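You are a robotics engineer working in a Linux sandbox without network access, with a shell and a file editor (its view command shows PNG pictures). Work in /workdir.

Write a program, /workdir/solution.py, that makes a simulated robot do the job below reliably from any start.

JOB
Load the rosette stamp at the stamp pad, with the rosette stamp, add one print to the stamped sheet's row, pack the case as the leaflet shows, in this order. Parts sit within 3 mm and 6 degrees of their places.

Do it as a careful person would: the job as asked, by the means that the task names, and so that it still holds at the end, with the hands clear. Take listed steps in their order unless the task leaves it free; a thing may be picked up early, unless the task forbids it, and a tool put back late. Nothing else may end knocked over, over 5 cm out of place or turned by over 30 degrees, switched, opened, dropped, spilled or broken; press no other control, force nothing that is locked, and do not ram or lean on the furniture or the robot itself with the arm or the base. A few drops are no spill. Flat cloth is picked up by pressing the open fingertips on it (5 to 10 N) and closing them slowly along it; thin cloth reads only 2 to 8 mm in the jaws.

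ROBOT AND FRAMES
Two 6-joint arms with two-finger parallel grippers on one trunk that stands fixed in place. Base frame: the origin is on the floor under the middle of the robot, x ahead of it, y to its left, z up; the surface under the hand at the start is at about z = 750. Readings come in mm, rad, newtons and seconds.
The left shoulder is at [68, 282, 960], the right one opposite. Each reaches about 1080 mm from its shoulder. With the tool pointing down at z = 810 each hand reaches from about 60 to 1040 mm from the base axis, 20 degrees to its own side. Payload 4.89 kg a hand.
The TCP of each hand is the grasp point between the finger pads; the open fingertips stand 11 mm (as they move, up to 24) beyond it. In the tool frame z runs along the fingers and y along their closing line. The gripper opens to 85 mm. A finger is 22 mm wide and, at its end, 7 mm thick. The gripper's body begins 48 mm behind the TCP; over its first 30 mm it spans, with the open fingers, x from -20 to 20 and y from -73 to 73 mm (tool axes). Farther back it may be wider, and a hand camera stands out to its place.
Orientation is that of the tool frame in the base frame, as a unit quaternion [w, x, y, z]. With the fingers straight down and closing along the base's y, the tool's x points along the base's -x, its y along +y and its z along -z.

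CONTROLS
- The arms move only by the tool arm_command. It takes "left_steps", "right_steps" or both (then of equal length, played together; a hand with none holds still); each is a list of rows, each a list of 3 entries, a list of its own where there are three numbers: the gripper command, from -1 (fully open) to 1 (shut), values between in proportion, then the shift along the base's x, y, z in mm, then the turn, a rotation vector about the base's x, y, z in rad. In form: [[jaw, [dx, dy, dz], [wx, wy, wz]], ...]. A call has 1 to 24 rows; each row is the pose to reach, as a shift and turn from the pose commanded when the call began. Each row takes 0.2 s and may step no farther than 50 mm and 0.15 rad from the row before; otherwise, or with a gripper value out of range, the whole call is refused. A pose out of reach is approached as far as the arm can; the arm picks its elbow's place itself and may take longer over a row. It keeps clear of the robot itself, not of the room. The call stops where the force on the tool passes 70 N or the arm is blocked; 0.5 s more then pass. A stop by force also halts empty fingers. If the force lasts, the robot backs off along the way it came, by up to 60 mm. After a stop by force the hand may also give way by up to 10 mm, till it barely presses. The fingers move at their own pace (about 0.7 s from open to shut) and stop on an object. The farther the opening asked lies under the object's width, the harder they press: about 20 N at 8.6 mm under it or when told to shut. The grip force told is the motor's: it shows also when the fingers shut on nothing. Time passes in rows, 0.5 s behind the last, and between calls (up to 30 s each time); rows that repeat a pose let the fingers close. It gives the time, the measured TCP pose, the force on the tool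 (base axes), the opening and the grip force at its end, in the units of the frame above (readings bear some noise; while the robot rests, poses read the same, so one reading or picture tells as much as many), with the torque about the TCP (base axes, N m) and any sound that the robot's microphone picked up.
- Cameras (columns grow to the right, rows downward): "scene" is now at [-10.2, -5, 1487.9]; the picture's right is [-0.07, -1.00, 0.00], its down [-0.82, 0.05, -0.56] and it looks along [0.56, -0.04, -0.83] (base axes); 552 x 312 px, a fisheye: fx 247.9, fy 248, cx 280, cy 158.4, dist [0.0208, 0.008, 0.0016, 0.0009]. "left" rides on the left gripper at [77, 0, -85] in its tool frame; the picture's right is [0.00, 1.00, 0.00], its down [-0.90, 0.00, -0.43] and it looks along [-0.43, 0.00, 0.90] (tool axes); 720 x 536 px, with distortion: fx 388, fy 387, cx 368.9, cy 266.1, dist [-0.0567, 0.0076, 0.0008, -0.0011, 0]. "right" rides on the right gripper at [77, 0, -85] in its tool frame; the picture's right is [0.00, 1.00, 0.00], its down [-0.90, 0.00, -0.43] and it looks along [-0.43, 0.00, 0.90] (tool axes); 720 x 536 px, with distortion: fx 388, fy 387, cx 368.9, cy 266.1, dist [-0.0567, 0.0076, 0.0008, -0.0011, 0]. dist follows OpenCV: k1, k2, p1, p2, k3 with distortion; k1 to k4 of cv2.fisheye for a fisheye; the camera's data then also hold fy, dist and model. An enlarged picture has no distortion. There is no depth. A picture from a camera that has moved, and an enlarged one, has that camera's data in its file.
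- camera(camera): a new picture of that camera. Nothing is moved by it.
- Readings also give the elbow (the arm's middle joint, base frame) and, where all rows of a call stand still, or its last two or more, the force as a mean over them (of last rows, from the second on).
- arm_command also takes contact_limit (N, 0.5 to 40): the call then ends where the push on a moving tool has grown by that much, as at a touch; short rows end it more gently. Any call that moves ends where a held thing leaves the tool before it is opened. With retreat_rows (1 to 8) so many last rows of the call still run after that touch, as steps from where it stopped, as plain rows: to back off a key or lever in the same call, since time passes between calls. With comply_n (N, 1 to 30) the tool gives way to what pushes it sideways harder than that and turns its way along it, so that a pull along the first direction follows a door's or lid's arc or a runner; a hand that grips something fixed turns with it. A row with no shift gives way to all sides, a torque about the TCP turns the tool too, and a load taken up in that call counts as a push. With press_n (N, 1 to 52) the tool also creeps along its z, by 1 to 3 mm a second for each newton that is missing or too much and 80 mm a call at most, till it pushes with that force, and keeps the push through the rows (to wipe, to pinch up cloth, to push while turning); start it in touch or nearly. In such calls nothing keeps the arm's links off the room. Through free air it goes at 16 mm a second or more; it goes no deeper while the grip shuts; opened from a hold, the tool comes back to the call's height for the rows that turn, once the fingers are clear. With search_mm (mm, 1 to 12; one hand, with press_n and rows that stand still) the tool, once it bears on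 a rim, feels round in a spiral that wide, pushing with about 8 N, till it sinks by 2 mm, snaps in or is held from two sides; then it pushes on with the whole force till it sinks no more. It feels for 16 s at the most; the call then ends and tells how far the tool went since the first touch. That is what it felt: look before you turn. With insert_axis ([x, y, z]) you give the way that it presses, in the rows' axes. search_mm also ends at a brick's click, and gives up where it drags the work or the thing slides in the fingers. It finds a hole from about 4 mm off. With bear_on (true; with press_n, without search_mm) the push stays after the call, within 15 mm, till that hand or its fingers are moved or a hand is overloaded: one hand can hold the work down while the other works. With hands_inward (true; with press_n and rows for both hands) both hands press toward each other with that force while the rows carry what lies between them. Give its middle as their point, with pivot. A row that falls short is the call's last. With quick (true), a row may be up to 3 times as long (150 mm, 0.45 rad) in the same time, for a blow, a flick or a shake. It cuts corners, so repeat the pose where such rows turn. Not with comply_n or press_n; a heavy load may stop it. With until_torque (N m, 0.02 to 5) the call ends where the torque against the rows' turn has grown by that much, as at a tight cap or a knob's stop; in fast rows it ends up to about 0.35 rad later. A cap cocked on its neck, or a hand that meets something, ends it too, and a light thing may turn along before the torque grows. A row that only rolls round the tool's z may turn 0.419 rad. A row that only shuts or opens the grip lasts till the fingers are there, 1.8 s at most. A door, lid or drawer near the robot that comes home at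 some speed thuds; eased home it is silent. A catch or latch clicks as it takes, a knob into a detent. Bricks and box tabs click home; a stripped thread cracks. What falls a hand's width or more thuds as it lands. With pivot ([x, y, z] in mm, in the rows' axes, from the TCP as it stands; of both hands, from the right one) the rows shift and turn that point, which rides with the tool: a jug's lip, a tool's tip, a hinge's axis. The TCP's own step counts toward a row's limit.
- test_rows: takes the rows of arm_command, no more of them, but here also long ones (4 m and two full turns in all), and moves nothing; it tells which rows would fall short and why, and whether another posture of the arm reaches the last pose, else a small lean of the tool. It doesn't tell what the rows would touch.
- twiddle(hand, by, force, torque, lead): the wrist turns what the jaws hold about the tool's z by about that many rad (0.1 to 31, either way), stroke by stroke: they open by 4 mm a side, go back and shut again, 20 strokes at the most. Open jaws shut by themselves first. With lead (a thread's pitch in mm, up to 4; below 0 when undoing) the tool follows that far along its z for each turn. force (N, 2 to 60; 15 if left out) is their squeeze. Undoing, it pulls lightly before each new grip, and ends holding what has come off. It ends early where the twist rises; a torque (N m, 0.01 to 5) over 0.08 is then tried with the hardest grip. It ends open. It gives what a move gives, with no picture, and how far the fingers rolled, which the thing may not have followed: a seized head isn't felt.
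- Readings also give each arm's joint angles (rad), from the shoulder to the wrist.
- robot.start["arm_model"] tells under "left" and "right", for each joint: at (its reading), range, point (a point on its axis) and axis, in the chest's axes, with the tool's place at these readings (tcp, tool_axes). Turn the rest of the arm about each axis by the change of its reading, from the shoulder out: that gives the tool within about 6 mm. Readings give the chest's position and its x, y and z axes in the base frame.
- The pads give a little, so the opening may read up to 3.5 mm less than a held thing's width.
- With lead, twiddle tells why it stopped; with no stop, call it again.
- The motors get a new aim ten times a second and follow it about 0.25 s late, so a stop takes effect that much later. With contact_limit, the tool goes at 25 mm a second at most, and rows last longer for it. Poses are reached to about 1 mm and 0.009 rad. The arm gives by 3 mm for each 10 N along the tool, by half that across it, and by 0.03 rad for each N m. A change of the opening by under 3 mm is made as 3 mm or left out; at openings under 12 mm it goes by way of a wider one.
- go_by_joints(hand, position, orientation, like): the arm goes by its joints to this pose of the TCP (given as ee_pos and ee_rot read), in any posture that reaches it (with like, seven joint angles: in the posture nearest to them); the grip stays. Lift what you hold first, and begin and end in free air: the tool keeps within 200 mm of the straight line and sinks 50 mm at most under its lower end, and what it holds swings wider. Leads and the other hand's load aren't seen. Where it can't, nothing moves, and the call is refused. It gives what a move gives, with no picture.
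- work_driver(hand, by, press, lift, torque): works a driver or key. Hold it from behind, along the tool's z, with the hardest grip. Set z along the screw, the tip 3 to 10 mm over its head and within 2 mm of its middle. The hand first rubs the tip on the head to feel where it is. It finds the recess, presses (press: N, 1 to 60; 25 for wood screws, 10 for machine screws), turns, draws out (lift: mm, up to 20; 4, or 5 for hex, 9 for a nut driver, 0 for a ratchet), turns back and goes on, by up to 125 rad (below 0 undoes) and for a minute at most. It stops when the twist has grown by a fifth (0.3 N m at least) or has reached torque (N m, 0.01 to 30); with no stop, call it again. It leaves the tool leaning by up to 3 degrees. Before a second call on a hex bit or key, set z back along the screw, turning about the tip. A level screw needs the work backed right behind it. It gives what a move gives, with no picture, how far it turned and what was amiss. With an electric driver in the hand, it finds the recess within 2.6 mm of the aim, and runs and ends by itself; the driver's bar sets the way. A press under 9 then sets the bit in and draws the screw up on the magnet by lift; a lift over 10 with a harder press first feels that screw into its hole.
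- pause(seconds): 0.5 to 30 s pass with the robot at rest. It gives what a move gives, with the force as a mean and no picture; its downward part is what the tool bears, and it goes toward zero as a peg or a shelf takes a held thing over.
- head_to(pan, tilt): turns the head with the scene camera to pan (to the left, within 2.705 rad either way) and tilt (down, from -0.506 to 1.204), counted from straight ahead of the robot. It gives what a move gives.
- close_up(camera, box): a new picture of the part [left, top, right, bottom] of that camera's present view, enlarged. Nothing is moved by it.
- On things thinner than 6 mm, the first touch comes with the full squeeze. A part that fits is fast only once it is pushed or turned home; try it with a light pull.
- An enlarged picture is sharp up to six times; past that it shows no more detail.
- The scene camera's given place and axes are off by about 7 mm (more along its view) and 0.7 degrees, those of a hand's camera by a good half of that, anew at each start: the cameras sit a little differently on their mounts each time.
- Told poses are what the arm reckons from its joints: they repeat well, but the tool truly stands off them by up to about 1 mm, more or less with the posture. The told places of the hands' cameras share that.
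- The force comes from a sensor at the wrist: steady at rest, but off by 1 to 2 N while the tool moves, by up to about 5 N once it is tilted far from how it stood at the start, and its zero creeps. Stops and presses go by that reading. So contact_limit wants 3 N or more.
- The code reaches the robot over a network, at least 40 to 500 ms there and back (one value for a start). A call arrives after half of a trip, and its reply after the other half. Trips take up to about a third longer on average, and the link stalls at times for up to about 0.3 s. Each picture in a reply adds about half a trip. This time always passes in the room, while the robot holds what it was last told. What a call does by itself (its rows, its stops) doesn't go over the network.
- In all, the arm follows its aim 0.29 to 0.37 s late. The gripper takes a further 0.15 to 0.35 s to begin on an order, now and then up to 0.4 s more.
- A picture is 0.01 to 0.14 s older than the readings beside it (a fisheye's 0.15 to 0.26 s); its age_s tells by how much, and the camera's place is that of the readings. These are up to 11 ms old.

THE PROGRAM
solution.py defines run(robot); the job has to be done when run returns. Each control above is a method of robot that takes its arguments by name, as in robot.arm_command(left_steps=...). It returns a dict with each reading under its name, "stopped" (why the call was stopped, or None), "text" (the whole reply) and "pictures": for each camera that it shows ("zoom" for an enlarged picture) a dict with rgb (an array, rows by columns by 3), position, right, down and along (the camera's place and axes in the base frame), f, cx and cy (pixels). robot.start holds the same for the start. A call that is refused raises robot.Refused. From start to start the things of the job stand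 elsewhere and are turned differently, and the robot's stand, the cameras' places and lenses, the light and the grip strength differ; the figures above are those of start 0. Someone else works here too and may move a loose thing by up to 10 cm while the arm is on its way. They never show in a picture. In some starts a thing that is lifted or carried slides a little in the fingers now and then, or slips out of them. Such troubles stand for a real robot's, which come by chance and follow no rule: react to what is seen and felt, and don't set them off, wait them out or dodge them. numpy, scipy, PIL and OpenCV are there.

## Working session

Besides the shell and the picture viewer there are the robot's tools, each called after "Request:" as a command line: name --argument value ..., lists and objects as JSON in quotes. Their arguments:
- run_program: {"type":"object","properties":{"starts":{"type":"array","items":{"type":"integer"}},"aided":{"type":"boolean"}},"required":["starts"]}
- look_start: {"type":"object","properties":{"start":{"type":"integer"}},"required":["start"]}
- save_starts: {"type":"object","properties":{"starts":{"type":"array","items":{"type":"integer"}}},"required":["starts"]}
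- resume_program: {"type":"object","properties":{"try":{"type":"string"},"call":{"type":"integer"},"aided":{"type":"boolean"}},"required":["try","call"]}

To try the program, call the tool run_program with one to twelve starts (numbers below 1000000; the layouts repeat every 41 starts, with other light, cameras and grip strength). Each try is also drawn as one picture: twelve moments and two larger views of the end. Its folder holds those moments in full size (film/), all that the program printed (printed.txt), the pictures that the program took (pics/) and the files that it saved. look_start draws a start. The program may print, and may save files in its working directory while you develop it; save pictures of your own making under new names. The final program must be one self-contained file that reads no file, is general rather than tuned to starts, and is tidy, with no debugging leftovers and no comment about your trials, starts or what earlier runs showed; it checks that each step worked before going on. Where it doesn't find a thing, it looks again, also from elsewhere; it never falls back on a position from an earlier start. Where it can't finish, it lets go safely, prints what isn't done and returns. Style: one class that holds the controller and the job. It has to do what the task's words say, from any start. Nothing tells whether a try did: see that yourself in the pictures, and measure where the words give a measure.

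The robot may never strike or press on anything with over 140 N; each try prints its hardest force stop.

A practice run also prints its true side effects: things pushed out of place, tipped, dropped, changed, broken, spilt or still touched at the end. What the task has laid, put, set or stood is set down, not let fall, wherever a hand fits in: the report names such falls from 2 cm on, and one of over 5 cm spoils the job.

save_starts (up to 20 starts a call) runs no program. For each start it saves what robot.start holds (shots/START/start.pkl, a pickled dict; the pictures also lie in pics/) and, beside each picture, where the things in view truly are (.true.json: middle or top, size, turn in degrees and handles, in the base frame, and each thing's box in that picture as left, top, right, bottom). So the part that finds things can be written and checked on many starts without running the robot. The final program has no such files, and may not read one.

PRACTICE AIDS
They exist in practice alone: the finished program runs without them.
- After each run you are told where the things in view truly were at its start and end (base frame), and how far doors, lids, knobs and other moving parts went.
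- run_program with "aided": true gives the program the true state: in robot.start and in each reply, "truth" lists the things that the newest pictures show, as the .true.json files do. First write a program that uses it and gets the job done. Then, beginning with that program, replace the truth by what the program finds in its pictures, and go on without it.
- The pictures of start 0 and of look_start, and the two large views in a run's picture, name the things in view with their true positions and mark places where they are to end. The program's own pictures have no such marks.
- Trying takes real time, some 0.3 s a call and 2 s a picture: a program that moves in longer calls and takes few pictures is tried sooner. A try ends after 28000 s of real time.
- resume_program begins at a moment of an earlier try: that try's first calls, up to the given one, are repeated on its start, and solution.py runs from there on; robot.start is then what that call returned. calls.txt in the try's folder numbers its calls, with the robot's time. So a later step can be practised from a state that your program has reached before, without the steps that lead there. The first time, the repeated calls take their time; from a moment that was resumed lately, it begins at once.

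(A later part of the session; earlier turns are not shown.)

Request:
run_program --starts '[124,125,126,127,128,129,130,131,132,133,134,135]' --aided true

```text
start 124: the program ran to its end; ended at 183 s after 91 calls; force stops 0; side effects: none; picture: runs/028_start124/film.png
truly, at the start (base frame, mm): rosette stamp middle [835.0, 108.0, 763.0], turned -130.0 degrees; stamp pad middle [925.0, 215.0, 757.0], turned -89.0 degrees; stamped sheet middle [772.0, -41.0, 750.0], its own corners [[624.0, 65.0, 750.0], [623.0, -145.0, 750.0], [920.0, -146.0, 750.0], [921.0, 64.0, 750.0]], 100% lying open; stamp case middle [552.0, -278.0, 756.0], turned -93.0 degrees; stamp pad lid middle [923.0, 215.0, 758.0], turned -89.0 degrees; star stamp middle [752.0, 164.0, 763.0], turned 61.0 degrees; heart stamp middle [876.0, -233.0, 767.0], turned -64.0 degrees; sun stamp middle [871.0, -279.0, 767.0], turned -100.0 degrees; moon stamp middle [873.0, -321.0, 767.0], turned -70.0 degrees; flower stamp middle [834.0, -233.0, 767.0], turned -63.0 degrees; arrow stamp middle [827.0, -319.0, 767.0], turned -80.0 degrees; clear hood middle [736.0, -277.0, 778.0], turned -89.0 degrees; invoice middle [705.0, -525.0, 750.0], its own corners [[596.0, -457.0, 750.0], [604.0, -605.0, 750.0], [814.0, -594.0, 750.0], [806.0, -446.0, 750.0]], 100% lying open; drop stamp middle [828.0, -363.0, 767.0], turned -114.0 degrees; leaf stamp middle [827.0, -281.0, 767.0], turned -67.0 degrees; picture stamp tray middle [852.0, -299.0, 756.0], turned -92.0 degrees
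truly, at the end (base frame, mm): rosette stamp middle [835.0, 108.0, 763.0], turned -130.0 degrees; stamp pad middle [541.0, 107.0, 757.0], turned -25.0 degrees; stamped sheet middle [772.0, -41.0, 750.0], its own corners [[624.0, 65.0, 750.0], [623.0, -145.0, 750.0], [920.0, -146.0, 750.0], [921.0, 64.0, 750.0]], 100% lying open; stamp case middle [552.0, -278.0, 756.0], turned -93.0 degrees; stamp pad lid middle [537.0, -11.0, 756.0], turned -25.0 degrees; star stamp middle [752.0, 164.0, 763.0], turned 61.0 degrees; heart stamp middle [876.0, -233.0, 767.0], turned -64.0 degrees; clear hood middle [736.0, -277.0, 778.0], turned -89.0 degrees; rocker blotter middle [630.0, -715.0, 778.0], turned -84.0 degrees
truly, parts that move: red ink pad lid turns from 0 (shut) to 125 (open) degrees: -0 at the start, -0 to -0 on the way, -0 at the end
Trying again: the pad slipped out of the fingers.
Trying again: the pad slipped out of the fingers.
Trying again: there is no free spot on the desk.
Trying again: there is no free spot on the desk.
Trying again: there is no free spot on the desk.
Trying again: there is no free spot on the desk.
Trying again: there is no free spot on the desk.
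Stopped: there is no free spot on the desk.
Not done: bring the pad within reach of both hands; load the rosette stamp and add the print; free both hands for packing; pack the pad; pack the lid; pack the rosette; pack the star; find the stamps in the tray; pack the heart; pack the sun; pack the moon; pack the flower; pack the arrow; check the case's contents; pack the hood.
real 210 cpu 20

start 125: the program ran to its end; ended at 1094 s after 533 calls; force stops 0; side effects: none; picture: runs/028_start125/film.png
truly, at the start (base frame, mm): rosette stamp middle [846.0, 258.0, 763.0], turned -105.0 degrees; stamp pad middle [718.0, 374.0, 757.0], turned -26.0 degrees; stamped sheet middle [722.0, 109.0, 750.0], its own corners [[574.0, 215.0, 750.0], [573.0, 5.0, 750.0], [870.0, 4.0, 750.0], [871.0, 214.0, 750.0]], 100% lying open; stamp case middle [516.0, -160.0, 756.0], turned -86.0 degrees; stamp pad lid middle [718.0, 372.0, 758.0], turned -26.0 degrees; star stamp middle [690.0, 266.0, 763.0], turned 90.0 degrees; heart stamp middle [827.0, -58.0, 767.0], turned -61.0 degrees; sun stamp middle [824.0, -104.0, 767.0], turned -97.0 degrees; moon stamp middle [827.0, -146.0, 767.0], turned -68.0 degrees; flower stamp middle [784.0, -60.0, 767.0], turned -61.0 degrees; arrow stamp middle [781.0, -146.0, 767.0], turned -78.0 degrees; clear hood middle [663.0, -157.0, 778.0], turned -86.0 degrees; drop stamp middle [784.0, -190.0, 767.0], turned -112.0 degrees; leaf stamp middle [779.0, -108.0, 767.0], turned -64.0 degrees; picture stamp tray middle [805.0, -125.0, 756.0], turned -90.0 degrees; tick stamp middle [827.0, -192.0, 767.0], turned -91.0 degrees
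truly, at the end (base frame, mm): rosette stamp middle [536.0, -164.0, 769.0], turned 94.0 degrees; stamp pad middle [512.0, -93.0, 763.0], turned -86.0 degrees; stamped sheet middle [722.0, 110.0, 750.0], its own corners [[575.0, 216.0, 750.0], [573.0, 6.0, 750.0], [870.0, 3.0, 750.0], [872.0, 213.0, 750.0]], 100% lying open; stamp case middle [516.0, -160.0, 756.0], turned -86.0 degrees; stamp pad lid middle [511.0, -93.0, 764.0], turned -86.0 degrees; star stamp middle [539.0, -197.0, 769.0], turned 59.0 degrees; heart stamp middle [541.0, -230.0, 769.0], turned -86.0 degrees; sun stamp middle [544.0, -263.0, 769.0], turned -176.0 degrees; flower stamp middle [499.0, -200.0, 769.0], turned -158.0 degrees; arrow stamp middle [771.0, -152.0, 770.0], turned -80.0 degrees; clear hood middle [663.0, -157.0, 778.0], turned -86.0 degrees; rocker blotter middle [580.0, -565.0, 778.0], turned -84.0 degrees; seal press lever middle [620.0, -813.0, 832.0], turned to -0.0 degrees (shut 0.0, open 31.0); seal press die middle [620.0, -757.0, 770.0], slid to -0.0 (shut 0.0, open 4.0); seal press middle [620.0, -805.0, 778.0], turned 180.0 degrees; phrase stamp middle [680.0, -535.0, 794.0], turned -95.0 degrees
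truly, parts that move: red ink pad lid turns from 0 (shut) to 125 (open) degrees: -0 at the start, -0 to -0 on the way, -0 at the end; seal press lever turns from 0 (shut) to 31 (open) degrees: -0 at the start, -0 to -0 on the way, -0 at the end; phrase stamp wheel turns from 0 (shut) to 270 (open) degrees: 0 at the start, 0 to 0 on the way, 0 at the end; blue ink pad lid turns from 0 (shut) to 125 (open) degrees: -0 at the start, -0 to -0 on the way, -0 at the end; pre-inked stamp top slides from 0 (shut) to 8 (open) mm: -0 at the start, -0 to -0 on the way, -0 at the end; numbering machine knob slides from 0 (shut) to 15 (open) mm: -0 at the start, -0 to -0 on the way, -0 at the end; seal press die slides from 0 (shut) to 4 (open) mm: -0 at the start, -0 to -0 on the way, -0 at the end
Trying again: the pad slipped out of the fingers.
Trying again: the rosette slipped out of the fingers.
Trying again: the lid slipped out of the fingers.
Trying again: the rosette slipped out of the fingers.
Trying again: the arrow slipped out of the fingers.
Trying again: the arrow is nowhere to be seen.
Trying again: the arrow is nowhere to be seen.
Trying again: the arrow is nowhere to be seen.
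Trying again: the arrow is nowhere to be seen.
Trying again: the arrow is nowhere to be seen.
Trying again: the arrow is nowhere to be seen.
Stopped: the arrow is nowhere to be seen.
Not done: pack the arrow; check the case's contents; pack the hood.
real 1312 cpu 189

start 126: the program ran to its end; ended at 729 s after 359 calls; force stops 0; side effects: none; picture: runs/028_start126/film.png
truly, at the start (base frame, mm): rosette stamp middle [964.0, 96.0, 763.0], turned -119.0 degrees; stamp pad middle [887.0, 194.0, 757.0], turned -64.0 degrees; stamped sheet middle [822.0, -41.0, 750.0], its own corners [[674.0, 65.0, 750.0], [673.0, -145.0, 750.0], [970.0, -146.0, 750.0], [971.0, 64.0, 750.0]], 100% lying open; stamp case middle [614.0, -314.0, 756.0], turned -73.0 degrees; stamp pad lid middle [886.0, 193.0, 758.0], turned -64.0 degrees; star stamp middle [715.0, 178.0, 763.0], turned -159.0 degrees; heart stamp middle [919.0, -235.0, 767.0], turned -57.0 degrees; sun stamp middle [920.0, -281.0, 767.0], turned -93.0 degrees; moon stamp middle [927.0, -322.0, 767.0], turned -63.0 degrees; flower stamp middle [877.0, -240.0, 767.0], turned -56.0 degrees; arrow stamp middle [881.0, -327.0, 767.0], turned -73.0 degrees; clear hood middle [774.0, -290.0, 778.0], turned -90.0 degrees; leaf stamp middle [876.0, -288.0, 767.0], turned -59.0 degrees; drop stamp middle [887.0, -370.0, 767.0], turned -107.0 degrees; invoice middle [755.0, -525.0, 750.0], its own corners [[646.0, -457.0, 750.0], [654.0, -605.0, 750.0], [864.0, -594.0, 750.0], [856.0, -446.0, 750.0]], 100% lying open; picture stamp tray middle [903.0, -303.0, 756.0], turned -85.0 degrees
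truly, at the end (base frame, mm): rosette stamp middle [635.0, -314.0, 769.0], turned 107.0 degrees; stamp pad middle [594.0, -249.0, 763.0], turned -73.0 degrees; stamped sheet middle [823.0, -41.0, 750.0], its own corners [[675.0, 65.0, 750.0], [674.0, -145.0, 750.0], [971.0, -147.0, 750.0], [972.0, 63.0, 750.0]], 100% lying open; stamp case middle [614.0, -314.0, 756.0], turned -73.0 degrees; stamp pad lid middle [593.0, -249.0, 764.0], turned -73.0 degrees; star stamp middle [644.0, -345.0, 769.0], turned 145.0 degrees; heart stamp middle [653.0, -376.0, 772.0], turned -87.0 degrees; sun stamp middle [663.0, -408.0, 772.0], turned 176.0 degrees; moon stamp middle [597.0, -325.0, 769.0], turned -72.0 degrees; flower stamp middle [607.0, -357.0, 769.0], turned -145.0 degrees; arrow stamp middle [616.0, -388.0, 769.0], turned -72.0 degrees; clear hood middle [614.0, -314.0, 784.0], turned -72.0 degrees
truly, parts that move: red ink pad lid turns from 0 (shut) to 125 (open) degrees: -0 at the start, -0 to -0 on the way, -0 at the end; phrase stamp wheel turns from 0 (shut) to 270 (open) degrees: 0 at the start, 0 to 0 on the way, 0 at the end; pre-inked stamp top slides from 0 (shut) to 8 (open) mm: -0 at the start, -0 to -0 on the way, -0 at the end; blue ink pad lid turns from 0 (shut) to 125 (open) degrees: -0 at the start, -0 to -0 on the way, -0 at the end
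Trying again: the lid slipped out of the fingers.
Trying again: the hood slipped out of the fingers.
Trying again: the hood slipped out of the fingers.
Trying again: the hood is not where it was seen.
Trying again: the hood is not where it was seen.
The print is made and the case is packed.
real 872 cpu 84

start 127: the program ran to its end; ended at 687 s after 331 calls; force stops 0; side effects: none; picture: runs/028_start127/film.png
truly, at the start (base frame, mm): rosette stamp middle [828.0, 293.0, 763.0], turned -148.0 degrees; stamp pad middle [774.0, 418.0, 757.0], turned -56.0 degrees; stamped sheet middle [722.0, 109.0, 750.0], its own corners [[574.0, 215.0, 750.0], [573.0, 5.0, 750.0], [870.0, 4.0, 750.0], [871.0, 214.0, 750.0]], 100% lying open; stamp case middle [548.0, -129.0, 756.0], turned -92.0 degrees; stamp pad lid middle [773.0, 417.0, 758.0], turned -56.0 degrees; star stamp middle [627.0, 243.0, 763.0], turned 140.0 degrees; heart stamp middle [827.0, -58.0, 767.0], turned -61.0 degrees; sun stamp middle [824.0, -104.0, 767.0], turned -97.0 degrees; moon stamp middle [827.0, -146.0, 767.0], turned -68.0 degrees; flower stamp middle [784.0, -60.0, 767.0], turned -61.0 degrees; arrow stamp middle [781.0, -146.0, 767.0], turned -78.0 degrees; clear hood middle [693.0, -127.0, 778.0], turned -90.0 degrees; drop stamp middle [784.0, -190.0, 767.0], turned -112.0 degrees; invoice middle [655.0, -375.0, 750.0], its own corners [[546.0, -307.0, 750.0], [554.0, -455.0, 750.0], [764.0, -444.0, 750.0], [756.0, -296.0, 750.0]], 100% lying open; leaf stamp middle [779.0, -108.0, 767.0], turned -64.0 degrees; tick stamp middle [827.0, -192.0, 767.0], turned -91.0 degrees
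truly, at the end (base frame, mm): rosette stamp middle [568.0, -136.0, 769.0], turned 88.0 degrees; stamp pad middle [550.0, -61.0, 763.0], turned -92.0 degrees; stamped sheet middle [722.0, 110.0, 750.0], its own corners [[574.0, 215.0, 750.0], [573.0, 5.0, 750.0], [870.0, 4.0, 750.0], [871.0, 214.0, 750.0]], 100% lying open; stamp case middle [548.0, -129.0, 756.0], turned -92.0 degrees; stamp pad lid middle [550.0, -62.0, 764.0], turned -92.0 degrees; star stamp middle [567.0, -168.0, 769.0], turned 52.0 degrees; heart stamp middle [566.0, -201.0, 769.0], turned -91.0 degrees; sun stamp middle [565.0, -234.0, 769.0], turned -62.0 degrees; moon stamp middle [529.0, -134.0, 769.0], turned -92.0 degrees; flower stamp middle [527.0, -167.0, 769.0], turned -20.0 degrees; arrow stamp middle [526.0, -200.0, 769.0], turned -92.0 degrees; clear hood middle [548.0, -129.0, 784.0], turned -92.0 degrees; rocker blotter middle [580.0, -565.0, 778.0], turned -84.0 degrees; seal press lever middle [620.0, -813.0, 832.0], turned to -0.0 degrees (shut 0.0, open 31.0); seal press die middle [620.0, -757.0, 770.0], slid to -0.0 (shut 0.0, open 4.0); seal press middle [620.0, -805.0, 778.0], turned 180.0 degrees
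truly, parts that move: red ink pad lid turns from 0 (shut) to 125 (open) degrees: -0 at the start, -0 to -0 on the way, -0 at the end; seal press lever turns from 0 (shut) to 31 (open) degrees: -0 at the start, -0 to -0 on the way, -0 at the end; seal press die slides from 0 (shut) to 4 (open) mm: -0 at the start, -0 to -0 on the way, -0 at the end
Trying again: the pad slipped out of the fingers.
Trying again: the pad slipped out of the fingers.
Trying again: the pad slipped out of the fingers.
The print is made and the case is packed.
real 808 cpu 70

start 128: the program ran to its end; ended at 1476 s after 705 calls; force stops 0; side effects: none; picture: runs/028_start128/film.png
truly, at the start (base frame, mm): rosette stamp middle [826.0, 183.0, 763.0], turned -93.0 degrees; stamp pad middle [856.0, 296.0, 757.0], turned -29.0 degrees; stamped sheet middle [722.0, 59.0, 750.0], its own corners [[574.0, 165.0, 750.0], [573.0, -45.0, 750.0], [870.0, -46.0, 750.0], [871.0, 164.0, 750.0]], 100% lying open; stamp case middle [563.0, -219.0, 756.0], turned -91.0 degrees; stamp pad lid middle [855.0, 295.0, 758.0], turned -29.0 degrees; star stamp middle [652.0, 221.0, 763.0], turned 103.0 degrees; heart stamp middle [826.0, -124.0, 767.0], turned -65.0 degrees; sun stamp middle [820.0, -171.0, 767.0], turned -101.0 degrees; moon stamp middle [821.0, -212.0, 767.0], turned -71.0 degrees; flower stamp middle [783.0, -124.0, 767.0], turned -65.0 degrees; arrow stamp middle [775.0, -210.0, 767.0], turned -81.0 degrees; clear hood middle [679.0, -181.0, 778.0], turned -92.0 degrees; invoice middle [655.0, -425.0, 750.0], its own corners [[546.0, -357.0, 750.0], [554.0, -505.0, 750.0], [764.0, -494.0, 750.0], [756.0, -346.0, 750.0]], 100% lying open; drop stamp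 middle [775.0, -254.0, 767.0], turned -116.0 degrees; leaf stamp middle [775.0, -171.0, 767.0], turned -68.0 degrees; tick stamp middle [818.0, -258.0, 767.0], turned -95.0 degrees
truly, at the end (base frame, mm): rosette stamp middle [431.0, -206.0, 769.0], turned -130.0 degrees; stamp pad middle [468.0, -140.0, 763.0], turned -133.0 degrees; stamped sheet middle [722.0, 59.0, 750.0], its own corners [[574.0, 165.0, 750.0], [573.0, -45.0, 750.0], [870.0, -46.0, 750.0], [871.0, 164.0, 750.0]], 100% lying open; stamp case middle [419.0, -188.0, 756.0], turned -133.0 degrees; stamp pad lid middle [467.0, -138.0, 764.0], turned -133.0 degrees; star stamp middle [408.0, -230.0, 769.0], turned 9.0 degrees; heart stamp middle [386.0, -254.0, 769.0], turned -133.0 degrees; sun stamp middle [570.0, -380.0, 764.0], turned -136.0 degrees; arrow stamp middle [775.0, -210.0, 767.0], turned -81.0 degrees; clear hood middle [419.0, -322.0, 778.0], turned -133.0 degrees; rocker blotter middle [580.0, -615.0, 778.0], turned -84.0 degrees; seal press lever middle [620.0, -863.0, 832.0], turned to -0.0 degrees (shut 0.0, open 31.0); seal press die middle [620.0, -807.0, 770.0], slid to -0.0 (shut 0.0, open 4.0); phrase stamp middle [680.0, -585.0, 794.0], turned -95.0 degrees
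truly, parts that move: seal press lever turns from 0 (shut) to 31 (open) degrees: -0 at the start, -0 to -0 on the way, -0 at the end; red ink pad lid turns from 0 (shut) to 125 (open) degrees: -0 at the start, -0 to -0 on the way, -0 at the end; phrase stamp wheel turns from 0 (shut) to 270 (open) degrees: 0 at the start, 0 to 0 on the way, 0 at the end; pre-inked stamp top slides from 0 (shut) to 8 (open) mm: -0 at the start, -0 to -0 on the way, -0 at the end; blue ink pad lid turns from 0 (shut) to 125 (open) degrees: -0 at the start, -0 to -0 on the way, -0 at the end; seal press die slides from 0 (shut) to 4 (open) mm: -0 at the start, -0 to -0 on the way, -0 at the end
Trying again: the case is nowhere to be seen.
Trying again: the case is nowhere to be seen.
Trying again: the case is nowhere to be seen.
Trying again: the case is nowhere to be seen.
Trying again: the case is nowhere to be seen.
Trying again: the case is nowhere to be seen.
Trying again: the heart slipped out of the fingers.
Trying again: the case is nowhere to be seen.
Trying again: the sun slipped out of the fingers.
Trying again: the case is nowhere to be seen.
Trying again: the case is nowhere to be seen.
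Trying again: the case is nowhere to be seen.
Trying again: the case is nowhere to be seen.
Trying again: the case is nowhere to be seen.
Stopped: the case is nowhere to be seen.
Not done: pack the sun; pack the moon; pack the flower; pack the arrow; check the case's contents; pack the hood.
real 1903 cpu 201

start 129: the program ran to its end; ended at 708 s after 361 calls; force stops 0; side effects: none; picture: runs/028_start129/film.png
truly, at the start (base frame, mm): rosette stamp middle [799.0, 270.0, 763.0], turned -120.0 degrees; stamp pad middle [845.0, 359.0, 757.0], turned -79.0 degrees; stamped sheet middle [722.0, 109.0, 750.0], its own corners [[574.0, 215.0, 750.0], [573.0, 5.0, 750.0], [870.0, 4.0, 750.0], [871.0, 214.0, 750.0]], 100% lying open; stamp case middle [498.0, -143.0, 756.0], turned -83.0 degrees; stamp pad lid middle [844.0, 359.0, 758.0], turned -79.0 degrees; star stamp middle [624.0, 306.0, 763.0], turned -90.0 degrees; heart stamp middle [827.0, -58.0, 767.0], turned -61.0 degrees; sun stamp middle [824.0, -104.0, 767.0], turned -97.0 degrees; moon stamp middle [827.0, -146.0, 767.0], turned -68.0 degrees; flower stamp middle [784.0, -60.0, 767.0], turned -61.0 degrees; arrow stamp middle [781.0, -146.0, 767.0], turned -78.0 degrees; clear hood middle [680.0, -152.0, 778.0], turned -83.0 degrees; leaf stamp middle [779.0, -108.0, 767.0], turned -64.0 degrees; drop stamp middle [784.0, -190.0, 767.0], turned -112.0 degrees; picture stamp tray middle [805.0, -125.0, 756.0], turned -90.0 degrees; invoice middle [655.0, -375.0, 750.0], its own corners [[546.0, -307.0, 750.0], [554.0, -455.0, 750.0], [764.0, -444.0, 750.0], [756.0, -296.0, 750.0]], 100% lying open
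truly, at the end (base frame, mm): rosette stamp middle [518.0, -147.0, 769.0], turned 97.0 degrees; stamp pad middle [490.0, -76.0, 763.0], turned -84.0 degrees; stamped sheet middle [722.0, 109.0, 750.0], its own corners [[574.0, 215.0, 750.0], [573.0, 5.0, 750.0], [870.0, 3.0, 750.0], [871.0, 213.0, 750.0]], 100% lying open; stamp case middle [498.0, -143.0, 756.0], turned -83.0 degrees; stamp pad lid middle [489.0, -76.0, 764.0], turned -83.0 degrees; star stamp middle [522.0, -179.0, 769.0], turned -155.0 degrees; heart stamp middle [527.0, -212.0, 769.0], turned -82.0 degrees; sun stamp middle [530.0, -245.0, 769.0], turned -173.0 degrees; moon stamp middle [479.0, -151.0, 769.0], turned -83.0 degrees; flower stamp middle [483.0, -184.0, 769.0], turned -11.0 degrees; arrow stamp middle [487.0, -217.0, 769.0], turned -83.0 degrees; clear hood middle [498.0, -144.0, 784.0], turned -83.0 degrees; rocker blotter middle [580.0, -565.0, 778.0], turned -84.0 degrees; seal press lever middle [620.0, -813.0, 832.0], turned to -0.0 degrees (shut 0.0, open 31.0); seal press die middle [620.0, -757.0, 770.0], slid to -0.0 (shut 0.0, open 4.0); seal press middle [620.0, -805.0, 778.0], turned 180.0 degrees
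truly, parts that move: red ink pad lid turns from 0 (shut) to 125 (open) degrees: -0 at the start, -0 to -0 on the way, -0 at the end; seal press lever turns from 0 (shut) to 31 (open) degrees: -0 at the start, -0 to -0 on the way, -0 at the end; seal press die slides from 0 (shut) to 4 (open) mm: -0 at the start, -0 to -0 on the way, -0 at the end
Trying again: the lid slipped out of the fingers.
Trying again: the pad slipped out of the fingers.
Trying again: the pad slipped out of the fingers.
The print is made and the case is packed.
real 852 cpu 80

start 130: the program ran to its end; ended at 844 s after 400 calls; force stops 0; side effects: none; picture: runs/028_start130/film.png
truly, at the start (base frame, mm): rosette stamp middle [863.0, 46.0, 763.0], turned -100.0 degrees; stamp pad middle [839.0, 141.0, 757.0], turned -41.0 degrees; stamped sheet middle [722.0, -90.0, 750.0], its own corners [[574.0, 15.0, 750.0], [573.0, -195.0, 750.0], [870.0, -196.0, 750.0], [871.0, 14.0, 750.0]], 100% lying open; stamp case middle [514.0, -356.0, 756.0], turned -114.0 degrees; stamp pad lid middle [838.0, 140.0, 758.0], turned -41.0 degrees; star stamp middle [718.0, 94.0, 763.0], turned -141.0 degrees; heart stamp middle [827.0, -258.0, 767.0], turned -61.0 degrees; sun stamp middle [824.0, -304.0, 767.0], turned -97.0 degrees; moon stamp middle [827.0, -346.0, 767.0], turned -68.0 degrees; flower stamp middle [784.0, -260.0, 767.0], turned -61.0 degrees; arrow stamp middle [781.0, -346.0, 767.0], turned -78.0 degrees; clear hood middle [684.0, -358.0, 778.0], turned -88.0 degrees; invoice middle [655.0, -575.0, 750.0], its own corners [[546.0, -507.0, 750.0], [554.0, -654.0, 750.0], [764.0, -643.0, 750.0], [756.0, -496.0, 750.0]], 100% lying open; drop stamp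 middle [784.0, -390.0, 767.0], turned -112.0 degrees; leaf stamp middle [779.0, -308.0, 767.0], turned -64.0 degrees; tick stamp middle [827.0, -391.0, 767.0], turned -91.0 degrees
truly, at the end (base frame, mm): rosette stamp middle [530.0, -369.0, 769.0], turned 67.0 degrees; stamp pad middle [542.0, -294.0, 763.0], turned -114.0 degrees; stamped sheet middle [722.0, -90.0, 750.0], its own corners [[574.0, 15.0, 750.0], [573.0, -195.0, 750.0], [870.0, -196.0, 750.0], [871.0, 14.0, 750.0]], 100% lying open; stamp case middle [514.0, -356.0, 756.0], turned -114.0 degrees; stamp pad lid middle [541.0, -293.0, 764.0], turned -114.0 degrees; star stamp middle [516.0, -399.0, 769.0], turned 173.0 degrees; heart stamp middle [503.0, -429.0, 769.0], turned -114.0 degrees; sun stamp middle [490.0, -459.0, 769.0], turned -82.0 degrees; moon stamp middle [494.0, -352.0, 769.0], turned -112.0 degrees; flower stamp middle [481.0, -383.0, 769.0], turned -42.0 degrees; arrow stamp middle [466.0, -414.0, 769.0], turned -115.0 degrees; clear hood middle [514.0, -356.0, 784.0], turned -114.0 degrees; rocker blotter middle [580.0, -765.0, 778.0], turned -84.0 degrees; phrase stamp middle [680.0, -735.0, 794.0], turned -95.0 degrees; invoice middle [655.0, -575.0, 750.0], its own corners [[546.0, -507.0, 750.0], [554.0, -654.0, 750.0], [764.0, -643.0, 750.0], [756.0, -496.0, 750.0]], 100% lying open
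truly, parts that move: red ink pad lid turns from 0 (shut) to 125 (open) degrees: -0 at the start, -0 to -0 on the way, -0 at the end; phrase stamp wheel turns from 0 (shut) to 270 (open) degrees: 0 at the start, 0 to 0 on the way, 0 at the end; pre-inked stamp top slides from 0 (shut) to 8 (open) mm: -0 at the start, -0 to -0 on the way, -0 at the end; blue ink pad lid turns from 0 (shut) to 125 (open) degrees: -0 at the start, -0 to -0 on the way, -0 at the end
Trying again: the left arm was stopped: stopped in row 10 (left hand): the arm was blocked (forearm on something outside); the commanded pose is now the measured one.
Trying again: the rosette slipped out of the fingers.
Trying again: the pad slipped out of the fingers.
Trying again: there is no way to take the pad.
Trying again: the fingers did not get down to the pad.
Trying again: the fingers did not get down to the pad.
Trying again: there is no way to take the pad.
Trying again: the fingers did not get down to the pad.
Trying again: the pad slipped out of the fingers.
Trying again: the lid slipped out of the fingers.
The print is made and the case is packed.
real 963 cpu 73

start 131: the program ran to its end; ended at 955 s after 441 calls; force stops 0; side effects: none; picture: runs/028_start131/film.png
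truly, at the start (base frame, mm): rosette stamp middle [931.0, 107.0, 763.0], turned -140.0 degrees; stamp pad middle [875.0, 265.0, 757.0], turned -49.0 degrees; stamped sheet middle [822.0, -41.0, 750.0], its own corners [[674.0, 65.0, 750.0], [673.0, -145.0, 750.0], [970.0, -146.0, 750.0], [971.0, 64.0, 750.0]], 100% lying open; stamp case middle [640.0, -300.0, 756.0], turned -103.0 degrees; stamp pad lid middle [874.0, 264.0, 758.0], turned -49.0 degrees; star stamp middle [800.0, 131.0, 763.0], turned 100.0 degrees; heart stamp middle [927.0, -208.0, 767.0], turned -61.0 degrees; sun stamp middle [924.0, -255.0, 767.0], turned -97.0 degrees; moon stamp middle [927.0, -296.0, 767.0], turned -68.0 degrees; flower stamp middle [884.0, -210.0, 767.0], turned -61.0 degrees; arrow stamp middle [881.0, -297.0, 767.0], turned -78.0 degrees; clear hood middle [785.0, -279.0, 778.0], turned -92.0 degrees; invoice middle [755.0, -525.0, 750.0], its own corners [[646.0, -457.0, 750.0], [654.0, -605.0, 750.0], [864.0, -594.0, 750.0], [856.0, -446.0, 750.0]], 100% lying open; drop stamp middle [884.0, -340.0, 767.0], turned -112.0 degrees; leaf stamp middle [879.0, -258.0, 767.0], turned -64.0 degrees; phrase stamp middle [780.0, -685.0, 794.0], turned -95.0 degrees
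truly, at the end (base frame, mm): rosette stamp middle [664.0, -309.0, 769.0], turned 77.0 degrees; stamp pad middle [662.0, -232.0, 763.0], turned -104.0 degrees; stamped sheet middle [826.0, -36.0, 750.0], its own corners [[677.0, 69.0, 750.0], [677.0, -141.0, 750.0], [974.0, -141.0, 750.0], [974.0, 69.0, 750.0]], 100% lying open; stamp case middle [646.0, -299.0, 756.0], turned -103.0 degrees; stamp pad lid middle [660.0, -232.0, 764.0], turned -103.0 degrees; star stamp middle [658.0, -341.0, 769.0], turned 112.0 degrees; heart stamp middle [649.0, -373.0, 769.0], turned -103.0 degrees; sun stamp middle [641.0, -405.0, 769.0], turned -44.0 degrees; moon stamp middle [626.0, -300.0, 769.0], turned -102.0 degrees; flower stamp middle [618.0, -332.0, 769.0], turned -175.0 degrees; arrow stamp middle [611.0, -364.0, 769.0], turned -103.0 degrees; clear hood middle [647.0, -298.0, 784.0], turned -103.0 degrees
truly, parts that move: red ink pad lid turns from 0 (shut) to 125 (open) degrees: -0 at the start, -0 to -0 on the way, -0 at the end; phrase stamp wheel turns from 0 (shut) to 270 (open) degrees: 0 at the start, 0 to 0 on the way, 0 at the end; blue ink pad lid turns from 0 (shut) to 125 (open) degrees: -0 at the start, -0 to -0 on the way, -0 at the end
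Trying again: the pad slipped out of the fingers.
Trying again: the right arm was stopped: stopped in row 9 (right hand): the arm was blocked (forearm on something outside); the commanded pose is now the measured one.
Trying again: the stamp does not stand in the row.
Trying again: the rosette slipped out of the fingers.
Trying again: the rosette slipped out of the fingers.
Trying again: the pad slipped out of the fingers.
Trying again: the pad slipped out of the fingers.
Trying again: the pad slipped out of the fingers.
Trying again: the hood slipped out of the fingers.
The print is made and the case is packed.
real 1154 cpu 95

start 132: the program ran to its end; ended at 328 s after 170 calls; force stops 0; side effects: none; picture: runs/028_start132/film.png
truly, at the start (base frame, mm): rosette stamp middle [884.0, 212.0, 763.0], turned -128.0 degrees; stamp pad middle [816.0, 305.0, 757.0], turned -57.0 degrees; stamped sheet middle [822.0, 9.0, 750.0], its own corners [[674.0, 115.0, 750.0], [673.0, -95.0, 750.0], [970.0, -96.0, 750.0], [971.0, 114.0, 750.0]], 100% lying open; stamp case middle [646.0, -260.0, 756.0], turned -96.0 degrees; stamp pad lid middle [814.0, 304.0, 758.0], turned -57.0 degrees; star stamp middle [700.0, 194.0, 763.0], turned 73.0 degrees; heart stamp middle [923.0, -139.0, 767.0], turned -60.0 degrees; sun stamp middle [921.0, -185.0, 767.0], turned -96.0 degrees; moon stamp middle [925.0, -227.0, 767.0], turned -67.0 degrees; flower stamp middle [880.0, -141.0, 767.0], turned -60.0 degrees; arrow stamp middle [879.0, -228.0, 767.0], turned -77.0 degrees; clear hood middle [783.0, -245.0, 778.0], turned -88.0 degrees; invoice middle [755.0, -475.0, 750.0], its own corners [[646.0, -407.0, 750.0], [654.0, -555.0, 750.0], [864.0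, -544.0, 750.0], [856.0, -396.0, 750.0]], 100% lying open; drop stamp middle [882.0, -271.0, 767.0], turned -111.0 degrees; leaf stamp middle [876.0, -189.0, 767.0], turned -63.0 degrees; tick stamp middle [926.0, -272.0, 767.0], turned -90.0 degrees
truly, at the end (base frame, mm): rosette stamp middle [547.0, -44.0, 761.0], turned -18.0 degrees; stamp pad middle [587.0, 43.0, 757.0], turned -27.0 degrees; stamped sheet middle [826.0, 13.0, 750.0], its own corners [[673.0, 112.0, 750.0], [682.0, -98.0, 750.0], [979.0, -85.0, 750.0], [970.0, 125.0, 750.0]], 100% lying open; stamp case middle [646.0, -260.0, 756.0], turned -96.0 degrees; stamp pad lid middle [599.0, 161.0, 756.0], turned -26.0 degrees; star stamp middle [700.0, 194.0, 763.0], turned 73.0 degrees; heart stamp middle [923.0, -139.0, 767.0], turned -60.0 degrees; sun stamp middle [921.0, -185.0, 767.0], turned -96.0 degrees; flower stamp middle [880.0, -141.0, 767.0], turned -60.0 degrees; clear hood middle [783.0, -245.0, 778.0], turned -88.0 degrees
Trying again: the lid slipped out of the fingers.
Trying again: the sheet has been moved.
Trying again: the rosette slipped out of the fingers.
Trying again: the rosette lies on its side.
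Trying again: the rosette lies on its side.
Trying again: the rosette lies on its side.
Trying again: there is no free spot on the desk.
Trying again: there is no free spot on the desk.
Trying again: there is no free spot on the desk.
Stopped: there is no free spot on the desk.
Not done: free both hands for packing; pack the pad; pack the lid; pack the rosette; pack the star; find the stamps in the tray; pack the heart; pack the sun; pack the moon; pack the flower; pack the arrow; check the case's contents; pack the hood.
real 417 cpu 37

start 133: the program ran to its end; ended at 718 s after 368 calls; force stops 0; side effects: none; picture: runs/028_start133/film.png
truly, at the start (base frame, mm): rosette stamp middle [854.0, 97.0, 763.0], turned -129.0 degrees; stamp pad middle [834.0, 232.0, 757.0], turned -91.0 degrees; stamped sheet middle [722.0, -41.0, 750.0], its own corners [[574.0, 65.0, 750.0], [573.0, -145.0, 750.0], [870.0, -146.0, 750.0], [871.0, 64.0, 750.0]], 100% lying open; stamp case middle [517.0, -308.0, 756.0], turned -101.0 degrees; stamp pad lid middle [833.0, 232.0, 758.0], turned -91.0 degrees; star stamp middle [747.0, 91.0, 763.0], turned -51.0 degrees; heart stamp middle [827.0, -208.0, 767.0], turned -61.0 degrees; sun stamp middle [824.0, -254.0, 767.0], turned -97.0 degrees; moon stamp middle [827.0, -296.0, 767.0], turned -68.0 degrees; flower stamp middle [784.0, -210.0, 767.0], turned -61.0 degrees; arrow stamp middle [781.0, -296.0, 767.0], turned -78.0 degrees; clear hood middle [666.0, -309.0, 778.0], turned -99.0 degrees; drop stamp middle [784.0, -340.0, 767.0], turned -112.0 degrees; leaf stamp middle [779.0, -258.0, 767.0], turned -64.0 degrees; picture stamp tray middle [805.0, -275.0, 756.0], turned -90.0 degrees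; tick stamp middle [827.0, -342.0, 767.0], turned -91.0 degrees
truly, at the end (base frame, mm): rosette stamp middle [536.0, -317.0, 769.0], turned 80.0 degrees; stamp pad middle [529.0, -241.0, 763.0], turned -101.0 degrees; stamped sheet middle [724.0, -41.0, 750.0], its own corners [[574.0, 62.0, 750.0], [577.0, -147.0, 750.0], [874.0, -144.0, 750.0], [871.0, 66.0, 750.0]], 100% lying open; stamp case middle [517.0, -308.0, 756.0], turned -101.0 degrees; stamp pad lid middle [528.0, -241.0, 764.0], turned -100.0 degrees; star stamp middle [530.0, -350.0, 769.0], turned -100.0 degrees; heart stamp middle [523.0, -382.0, 769.0], turned -101.0 degrees; sun stamp middle [517.0, -415.0, 769.0], turned -161.0 degrees; moon stamp middle [496.0, -310.0, 769.0], turned -99.0 degrees; flower stamp middle [491.0, -343.0, 769.0], turned -173.0 degrees; arrow stamp middle [484.0, -374.0, 769.0], turned -100.0 degrees; clear hood middle [517.0, -307.0, 784.0], turned -101.0 degrees; rocker blotter middle [580.0, -715.0, 778.0], turned -84.0 degrees; phrase stamp middle [680.0, -685.0, 794.0], turned -95.0 degrees
truly, parts that move: red ink pad lid turns from 0 (shut) to 125 (open) degrees: -0 at the start, -0 to -0 on the way, -0 at the end; phrase stamp wheel turns from 0 (shut) to 270 (open) degrees: 0 at the start, 0 to 0 on the way, 0 at the end; pre-inked stamp top slides from 0 (shut) to 8 (open) mm: -0 at the start, -0 to -0 on the way, -0 at the end; blue ink pad lid turns from 0 (shut) to 125 (open) degrees: -0 at the start, -0 to -0 on the way, -0 at the end
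Trying again: the lid slipped out of the fingers.
Trying again: the lid slipped out of the fingers.
Trying again: the lid slipped out of the fingers.
Trying again: the rosette slipped out of the fingers.
Trying again: the left arm was stopped: stopped in row 10 (left hand): the arm was blocked (forearm on something outside); the commanded pose is now the measured one.
The print is made and the case is packed.
real 894 cpu 81

start 134: the program ran to its end; ended at 232 s after 111 calls; force stops 0; side effects: none; picture: runs/028_start134/film.png
truly, at the start (base frame, mm): rosette stamp middle [910.0, 147.0, 763.0], turned -136.0 degrees; stamp pad middle [908.0, 247.0, 757.0], turned -58.0 degrees; stamped sheet middle [822.0, 9.0, 750.0], its own corners [[674.0, 115.0, 750.0], [673.0, -95.0, 750.0], [970.0, -96.0, 750.0], [971.0, 114.0, 750.0]], 100% lying open; stamp case middle [616.0, -248.0, 756.0], turned -81.0 degrees; stamp pad lid middle [906.0, 246.0, 758.0], turned -58.0 degrees; star stamp middle [751.0, 146.0, 763.0], turned -153.0 degrees; heart stamp middle [927.0, -158.0, 767.0], turned -61.0 degrees; sun stamp middle [924.0, -205.0, 767.0], turned -97.0 degrees; moon stamp middle [927.0, -246.0, 767.0], turned -68.0 degrees; flower stamp middle [884.0, -160.0, 767.0], turned -61.0 degrees; arrow stamp middle [881.0, -247.0, 767.0], turned -78.0 degrees; clear hood middle [769.0, -234.0, 778.0], turned -86.0 degrees; invoice middle [755.0, -475.0, 750.0], its own corners [[646.0, -407.0, 750.0], [654.0, -555.0, 750.0], [864.0, -544.0, 750.0], [856.0, -396.0, 750.0]], 100% lying open; drop stamp middle [884.0, -290.0, 767.0], turned -112.0 degrees; leaf stamp middle [879.0, -208.0, 767.0], turned -64.0 degrees; picture stamp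 tray middle [905.0, -225.0, 756.0], turned -90.0 degrees
truly, at the end (base frame, mm): rosette stamp middle [910.0, 147.0, 763.0], turned -136.0 degrees; stamp pad middle [597.0, 157.0, 757.0], turned -16.0 degrees; stamped sheet middle [822.0, 9.0, 750.0], its own corners [[674.0, 115.0, 750.0], [673.0, -95.0, 750.0], [970.0, -96.0, 750.0], [971.0, 114.0, 750.0]], 100% lying open; stamp case middle [616.0, -248.0, 756.0], turned -81.0 degrees; stamp pad lid middle [588.0, 43.0, 756.0], turned -13.0 degrees; star stamp middle [753.0, 135.0, 763.0], turned 110.0 degrees; clear hood middle [769.0, -234.0, 778.0], turned -86.0 degrees
truly, parts that move: red ink pad lid turns from 0 (shut) to 125 (open) degrees: -0 at the start, -0 to -0 on the way, -0 at the end
Trying again: the pad slipped out of the fingers.
Trying again: the pad slipped out of the fingers.
Trying again: the pad slipped out of the fingers.
Trying again: the pad slipped out of the fingers.
Trying again: there is no free spot on the desk.
Trying again: there is no free spot on the desk.
Trying again: there is no free spot on the desk.
Stopped: there is no free spot on the desk.
Not done: bring the pad within reach of both hands; load the rosette stamp and add the print; free both hands for packing; pack the pad; pack the lid; pack the rosette; pack the star; find the stamps in the tray; pack the heart; pack the sun; pack the moon; pack the flower; pack the arrow; check the case's contents; pack the hood.
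real 279 cpu 20

start 135: the program ran to its end; ended at 853 s after 381 calls; force stops 0; side effects: none; picture: runs/028_start135/film.png
truly, at the start (base frame, mm): rosette stamp middle [830.0, 216.0, 763.0], turned -116.0 degrees; stamp pad middle [755.0, 344.0, 757.0], turned -83.0 degrees; stamped sheet middle [722.0, 59.0, 750.0], its own corners [[574.0, 165.0, 750.0], [573.0, -45.0, 750.0], [870.0, -46.0, 750.0], [871.0, 164.0, 750.0]], 100% lying open; stamp case middle [526.0, -214.0, 756.0], turned -91.0 degrees; stamp pad lid middle [754.0, 344.0, 758.0], turned -83.0 degrees; star stamp middle [604.0, 216.0, 763.0], turned -41.0 degrees; heart stamp middle [829.0, -94.0, 767.0], turned -68.0 degrees; sun stamp middle [821.0, -140.0, 767.0], turned -104.0 degrees; moon stamp middle [820.0, -182.0, 767.0], turned -74.0 degrees; flower stamp middle [786.0, -91.0, 767.0], turned -67.0 degrees; arrow stamp middle [774.0, -177.0, 767.0], turned -84.0 degrees; clear hood middle [641.0, -197.0, 778.0], turned -89.0 degrees; leaf stamp middle [776.0, -138.0, 767.0], turned -70.0 degrees; drop stamp middle [772.0, -221.0, 767.0], turned -118.0 degrees; picture stamp tray middle [800.0, -159.0, 756.0], turned -96.0 degrees; tick stamp middle [815.0, -227.0, 767.0], turned -98.0 degrees
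truly, at the end (base frame, mm): rosette stamp middle [545.0, -221.0, 769.0], turned 88.0 degrees; stamp pad middle [527.0, -147.0, 763.0], turned -91.0 degrees; stamped sheet middle [722.0, 59.0, 750.0], its own corners [[574.0, 165.0, 750.0], [573.0, -45.0, 750.0], [870.0, -46.0, 750.0], [871.0, 164.0, 750.0]], 100% lying open; stamp case middle [526.0, -214.0, 756.0], turned -91.0 degrees; stamp pad lid middle [527.0, -147.0, 764.0], turned -90.0 degrees; star stamp middle [545.0, -254.0, 769.0], turned -19.0 degrees; heart stamp middle [544.0, -286.0, 769.0], turned -91.0 degrees; sun stamp middle [544.0, -320.0, 769.0], turned 178.0 degrees; moon stamp middle [506.0, -219.0, 769.0], turned -92.0 degrees; flower stamp middle [506.0, -253.0, 769.0], turned -163.0 degrees; arrow stamp middle [505.0, -285.0, 769.0], turned -92.0 degrees; clear hood middle [526.0, -214.0, 784.0], turned -91.0 degrees; rocker blotter middle [580.0, -615.0, 778.0], turned -84.0 degrees; seal press lever middle [620.0, -863.0, 832.0], turned to -0.0 degrees (shut 0.0, open 31.0); seal press die middle [620.0, -807.0, 770.0], slid to -0.0 (shut 0.0, open 4.0); phrase stamp middle [680.0, -585.0, 794.0], turned -95.0 degrees
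truly, parts that move: red ink pad lid turns from 0 (shut) to 125 (open) degrees: -0 at the start, -0 to -0 on the way, -0 at the end; seal press lever turns from 0 (shut) to 31 (open) degrees: -0 at the start, -0 to -0 on the way, -0 at the end; phrase stamp wheel turns from 0 (shut) to 270 (open) degrees: 0 at the start, 0 to 0 on the way, 0 at the end; seal press die slides from 0 (shut) to 4 (open) mm: -0 at the start, -0 to -0 on the way, -0 at the end
Trying again: the views of the case do not agree.
Trying again: the lid slipped out of the fingers.
Trying again: the pad slipped out of the fingers.
Trying again: the rosette slipped out of the fingers.
Trying again: the lid slipped out of the fingers.
Trying again: the lid slipped out of the fingers.
Trying again: the star slipped out of the fingers.
The print is made and the case is packed.
real 976 cpu 75
```

```bash
cd /workdir; for s in 124 134; do echo == $s; grep -v "^>>" runs/028_start$s/trace.txt | tail -n +14 | cut -c1-140 | head -42; done
```

```text
== 124
#52 t110  feel True [ 0.41 -0.   -0.45] [-0.1  0.2  0.4]
#56 t115 spot [545.6 105.6 750.0 | 0.0 t0.0]
#58 t119 exam pad True [925.0 214.9 750.6 | -88.4 t0.0] 0.99 true [925.0, 215.0] 750.0 -89.0 t0
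#58 t119 grip pad ('left', [0.0, -0.0, 0.0], [-0.0, 0.0, 23.0])
#60 t124  still pad True [924.5 214.5 750.4 | -88.5 t0.0] 0.95 true [925.0, 215.0] 750.0 -89.0 t0
   #64 STOP stopped in row 6 (left hand): the held thing left the tool; the commanded pose is now the measured one
#64 SETBACK the pad slipped out of the fingers
#66 t137 spot [545.6 105.6 750.0 | 0.0 t0.0]
#68 t141 exam pad False guess [841.8 191.0 750.0 | -74.8 t0.0] 0.13 true [923.0, 216.0] 750.0 -91.0 t0
#72 t149 exam pad True [922.8 215.9 750.5 | -90.5 t0.0] 0.99 true [923.0, 216.0] 750.0 -91.0 t0
#72 t149 grip pad ('left', [0.0, -0.0, 0.0], [-0.0, 0.0, 23.0])
#74 t153  still pad True [922.5 216.0 750.1 | -90.6 t0.0] 0.96 true [923.0, 216.0] 750.0 -91.0 t0
   #78 STOP stopped in row 18 (left hand): the held thing left the tool; the commanded pose is now the measured one
#78 SETBACK the pad slipped out of the fingers
#80 SETBACK there is no free spot on the desk
#82 SETBACK there is no free spot on the desk
#84 SETBACK there is no free spot on the desk
#86 SETBACK there is no free spot on the desk
#88 SETBACK there is no free spot on the desk
#90 SETBACK there is no free spot on the desk
== 134
#52 t114  feel True [ 0.21 -0.44  0.4 ] [0.1 0.1 0.2]
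#56 t120 spot [596.1 150.6 750.0 | 0.0 t0.0]
#58 t124 exam pad True [907.7 246.4 751.0 | -57.9 t0.0] 1.00 true [907.0, 247.0] 750.0 -58.0 t0
#58 t124 grip pad ('left', [0.0, -0.0, 0.0], [-0.0, 0.0, 23.0])
#60 t129  still pad True [907.0 246.2 751.1 | -58.0 t0.0] 0.94 true [907.0, 247.0] 750.0 -58.0 t0
#64 DROP pad  [897.7 242.9 792.2 | -56.3 t0.0]
#66 SETBACK the pad slipped out of the fingers
#68 t145 spot [596.1 150.6 750.0 | 0.0 t0.0]
#70 t149 exam pad True [896.0 243.3 750.9 | -59.9 t0.0] 0.99 true [896.0, 243.0] 750.0 -60.0 t0
#70 t149 grip pad ('left', [0.0, -0.0, 0.0], [-0.0, 0.0, 23.0])
#72 t154  still pad True [895.7 243.0 751.4 | -60.0 t0.0] 0.93 true [896.0, 243.0] 750.0 -60.0 t0
#76 DROP pad  [858.2 231.5 791.8 | -54.3 t0.0]
#78 SETBACK the pad slipped out of the fingers
#80 t170 spot [596.1 150.6 750.0 | 0.0 t0.0]
#82 t174 exam pad True [856.4 231.9 750.7 | -55.0 t0.0] 0.97 true [856.0, 232.0] 750.0 -55.0 t0
#82 t174 grip pad ('left', [0.0, -0.0, 0.0], [-0.0, 0.0, 23.0])
#84 t179  still pad True [856.5 231.3 751.2 | -55.1 t0.0] 0.91 true [856.0, 232.0] 750.0 -55.0 t0
#88 DROP pad  [717.3 188.1 791.6 | -32.4 t0.5]
#90 SETBACK the pad slipped out of the fingers
#92 t196 spot [588.1 154.6 750.0 | 0.0 t0.0]
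#94 t200 exam pad True [710.4 186.7 750.8 | -38.4 t0.0] 1.00 true [710.0, 187.0] 750.0 -38.0 t0
#94 t200 grip pad ('left', [0.0, -0.0, 0.0], [-0.0, 0.0, 23.0])
#96 t205  still pad True [709.7 186.5 751.1 | -38.6 t0.0] 0.97 true [710.0, 187.0] 750.0 -38.0 t0
#100 DROP pad  [597.1 156.1 791.9 | -14.7 t0.4]
#102 SETBACK the pad slipped out of the fingers
#104 SETBACK there is no free spot on the desk
#106 SETBACK there is no free spot on the desk
#108 SETBACK there is no free spot on the desk
#110 SETBACK there is no free spot on the desk
```

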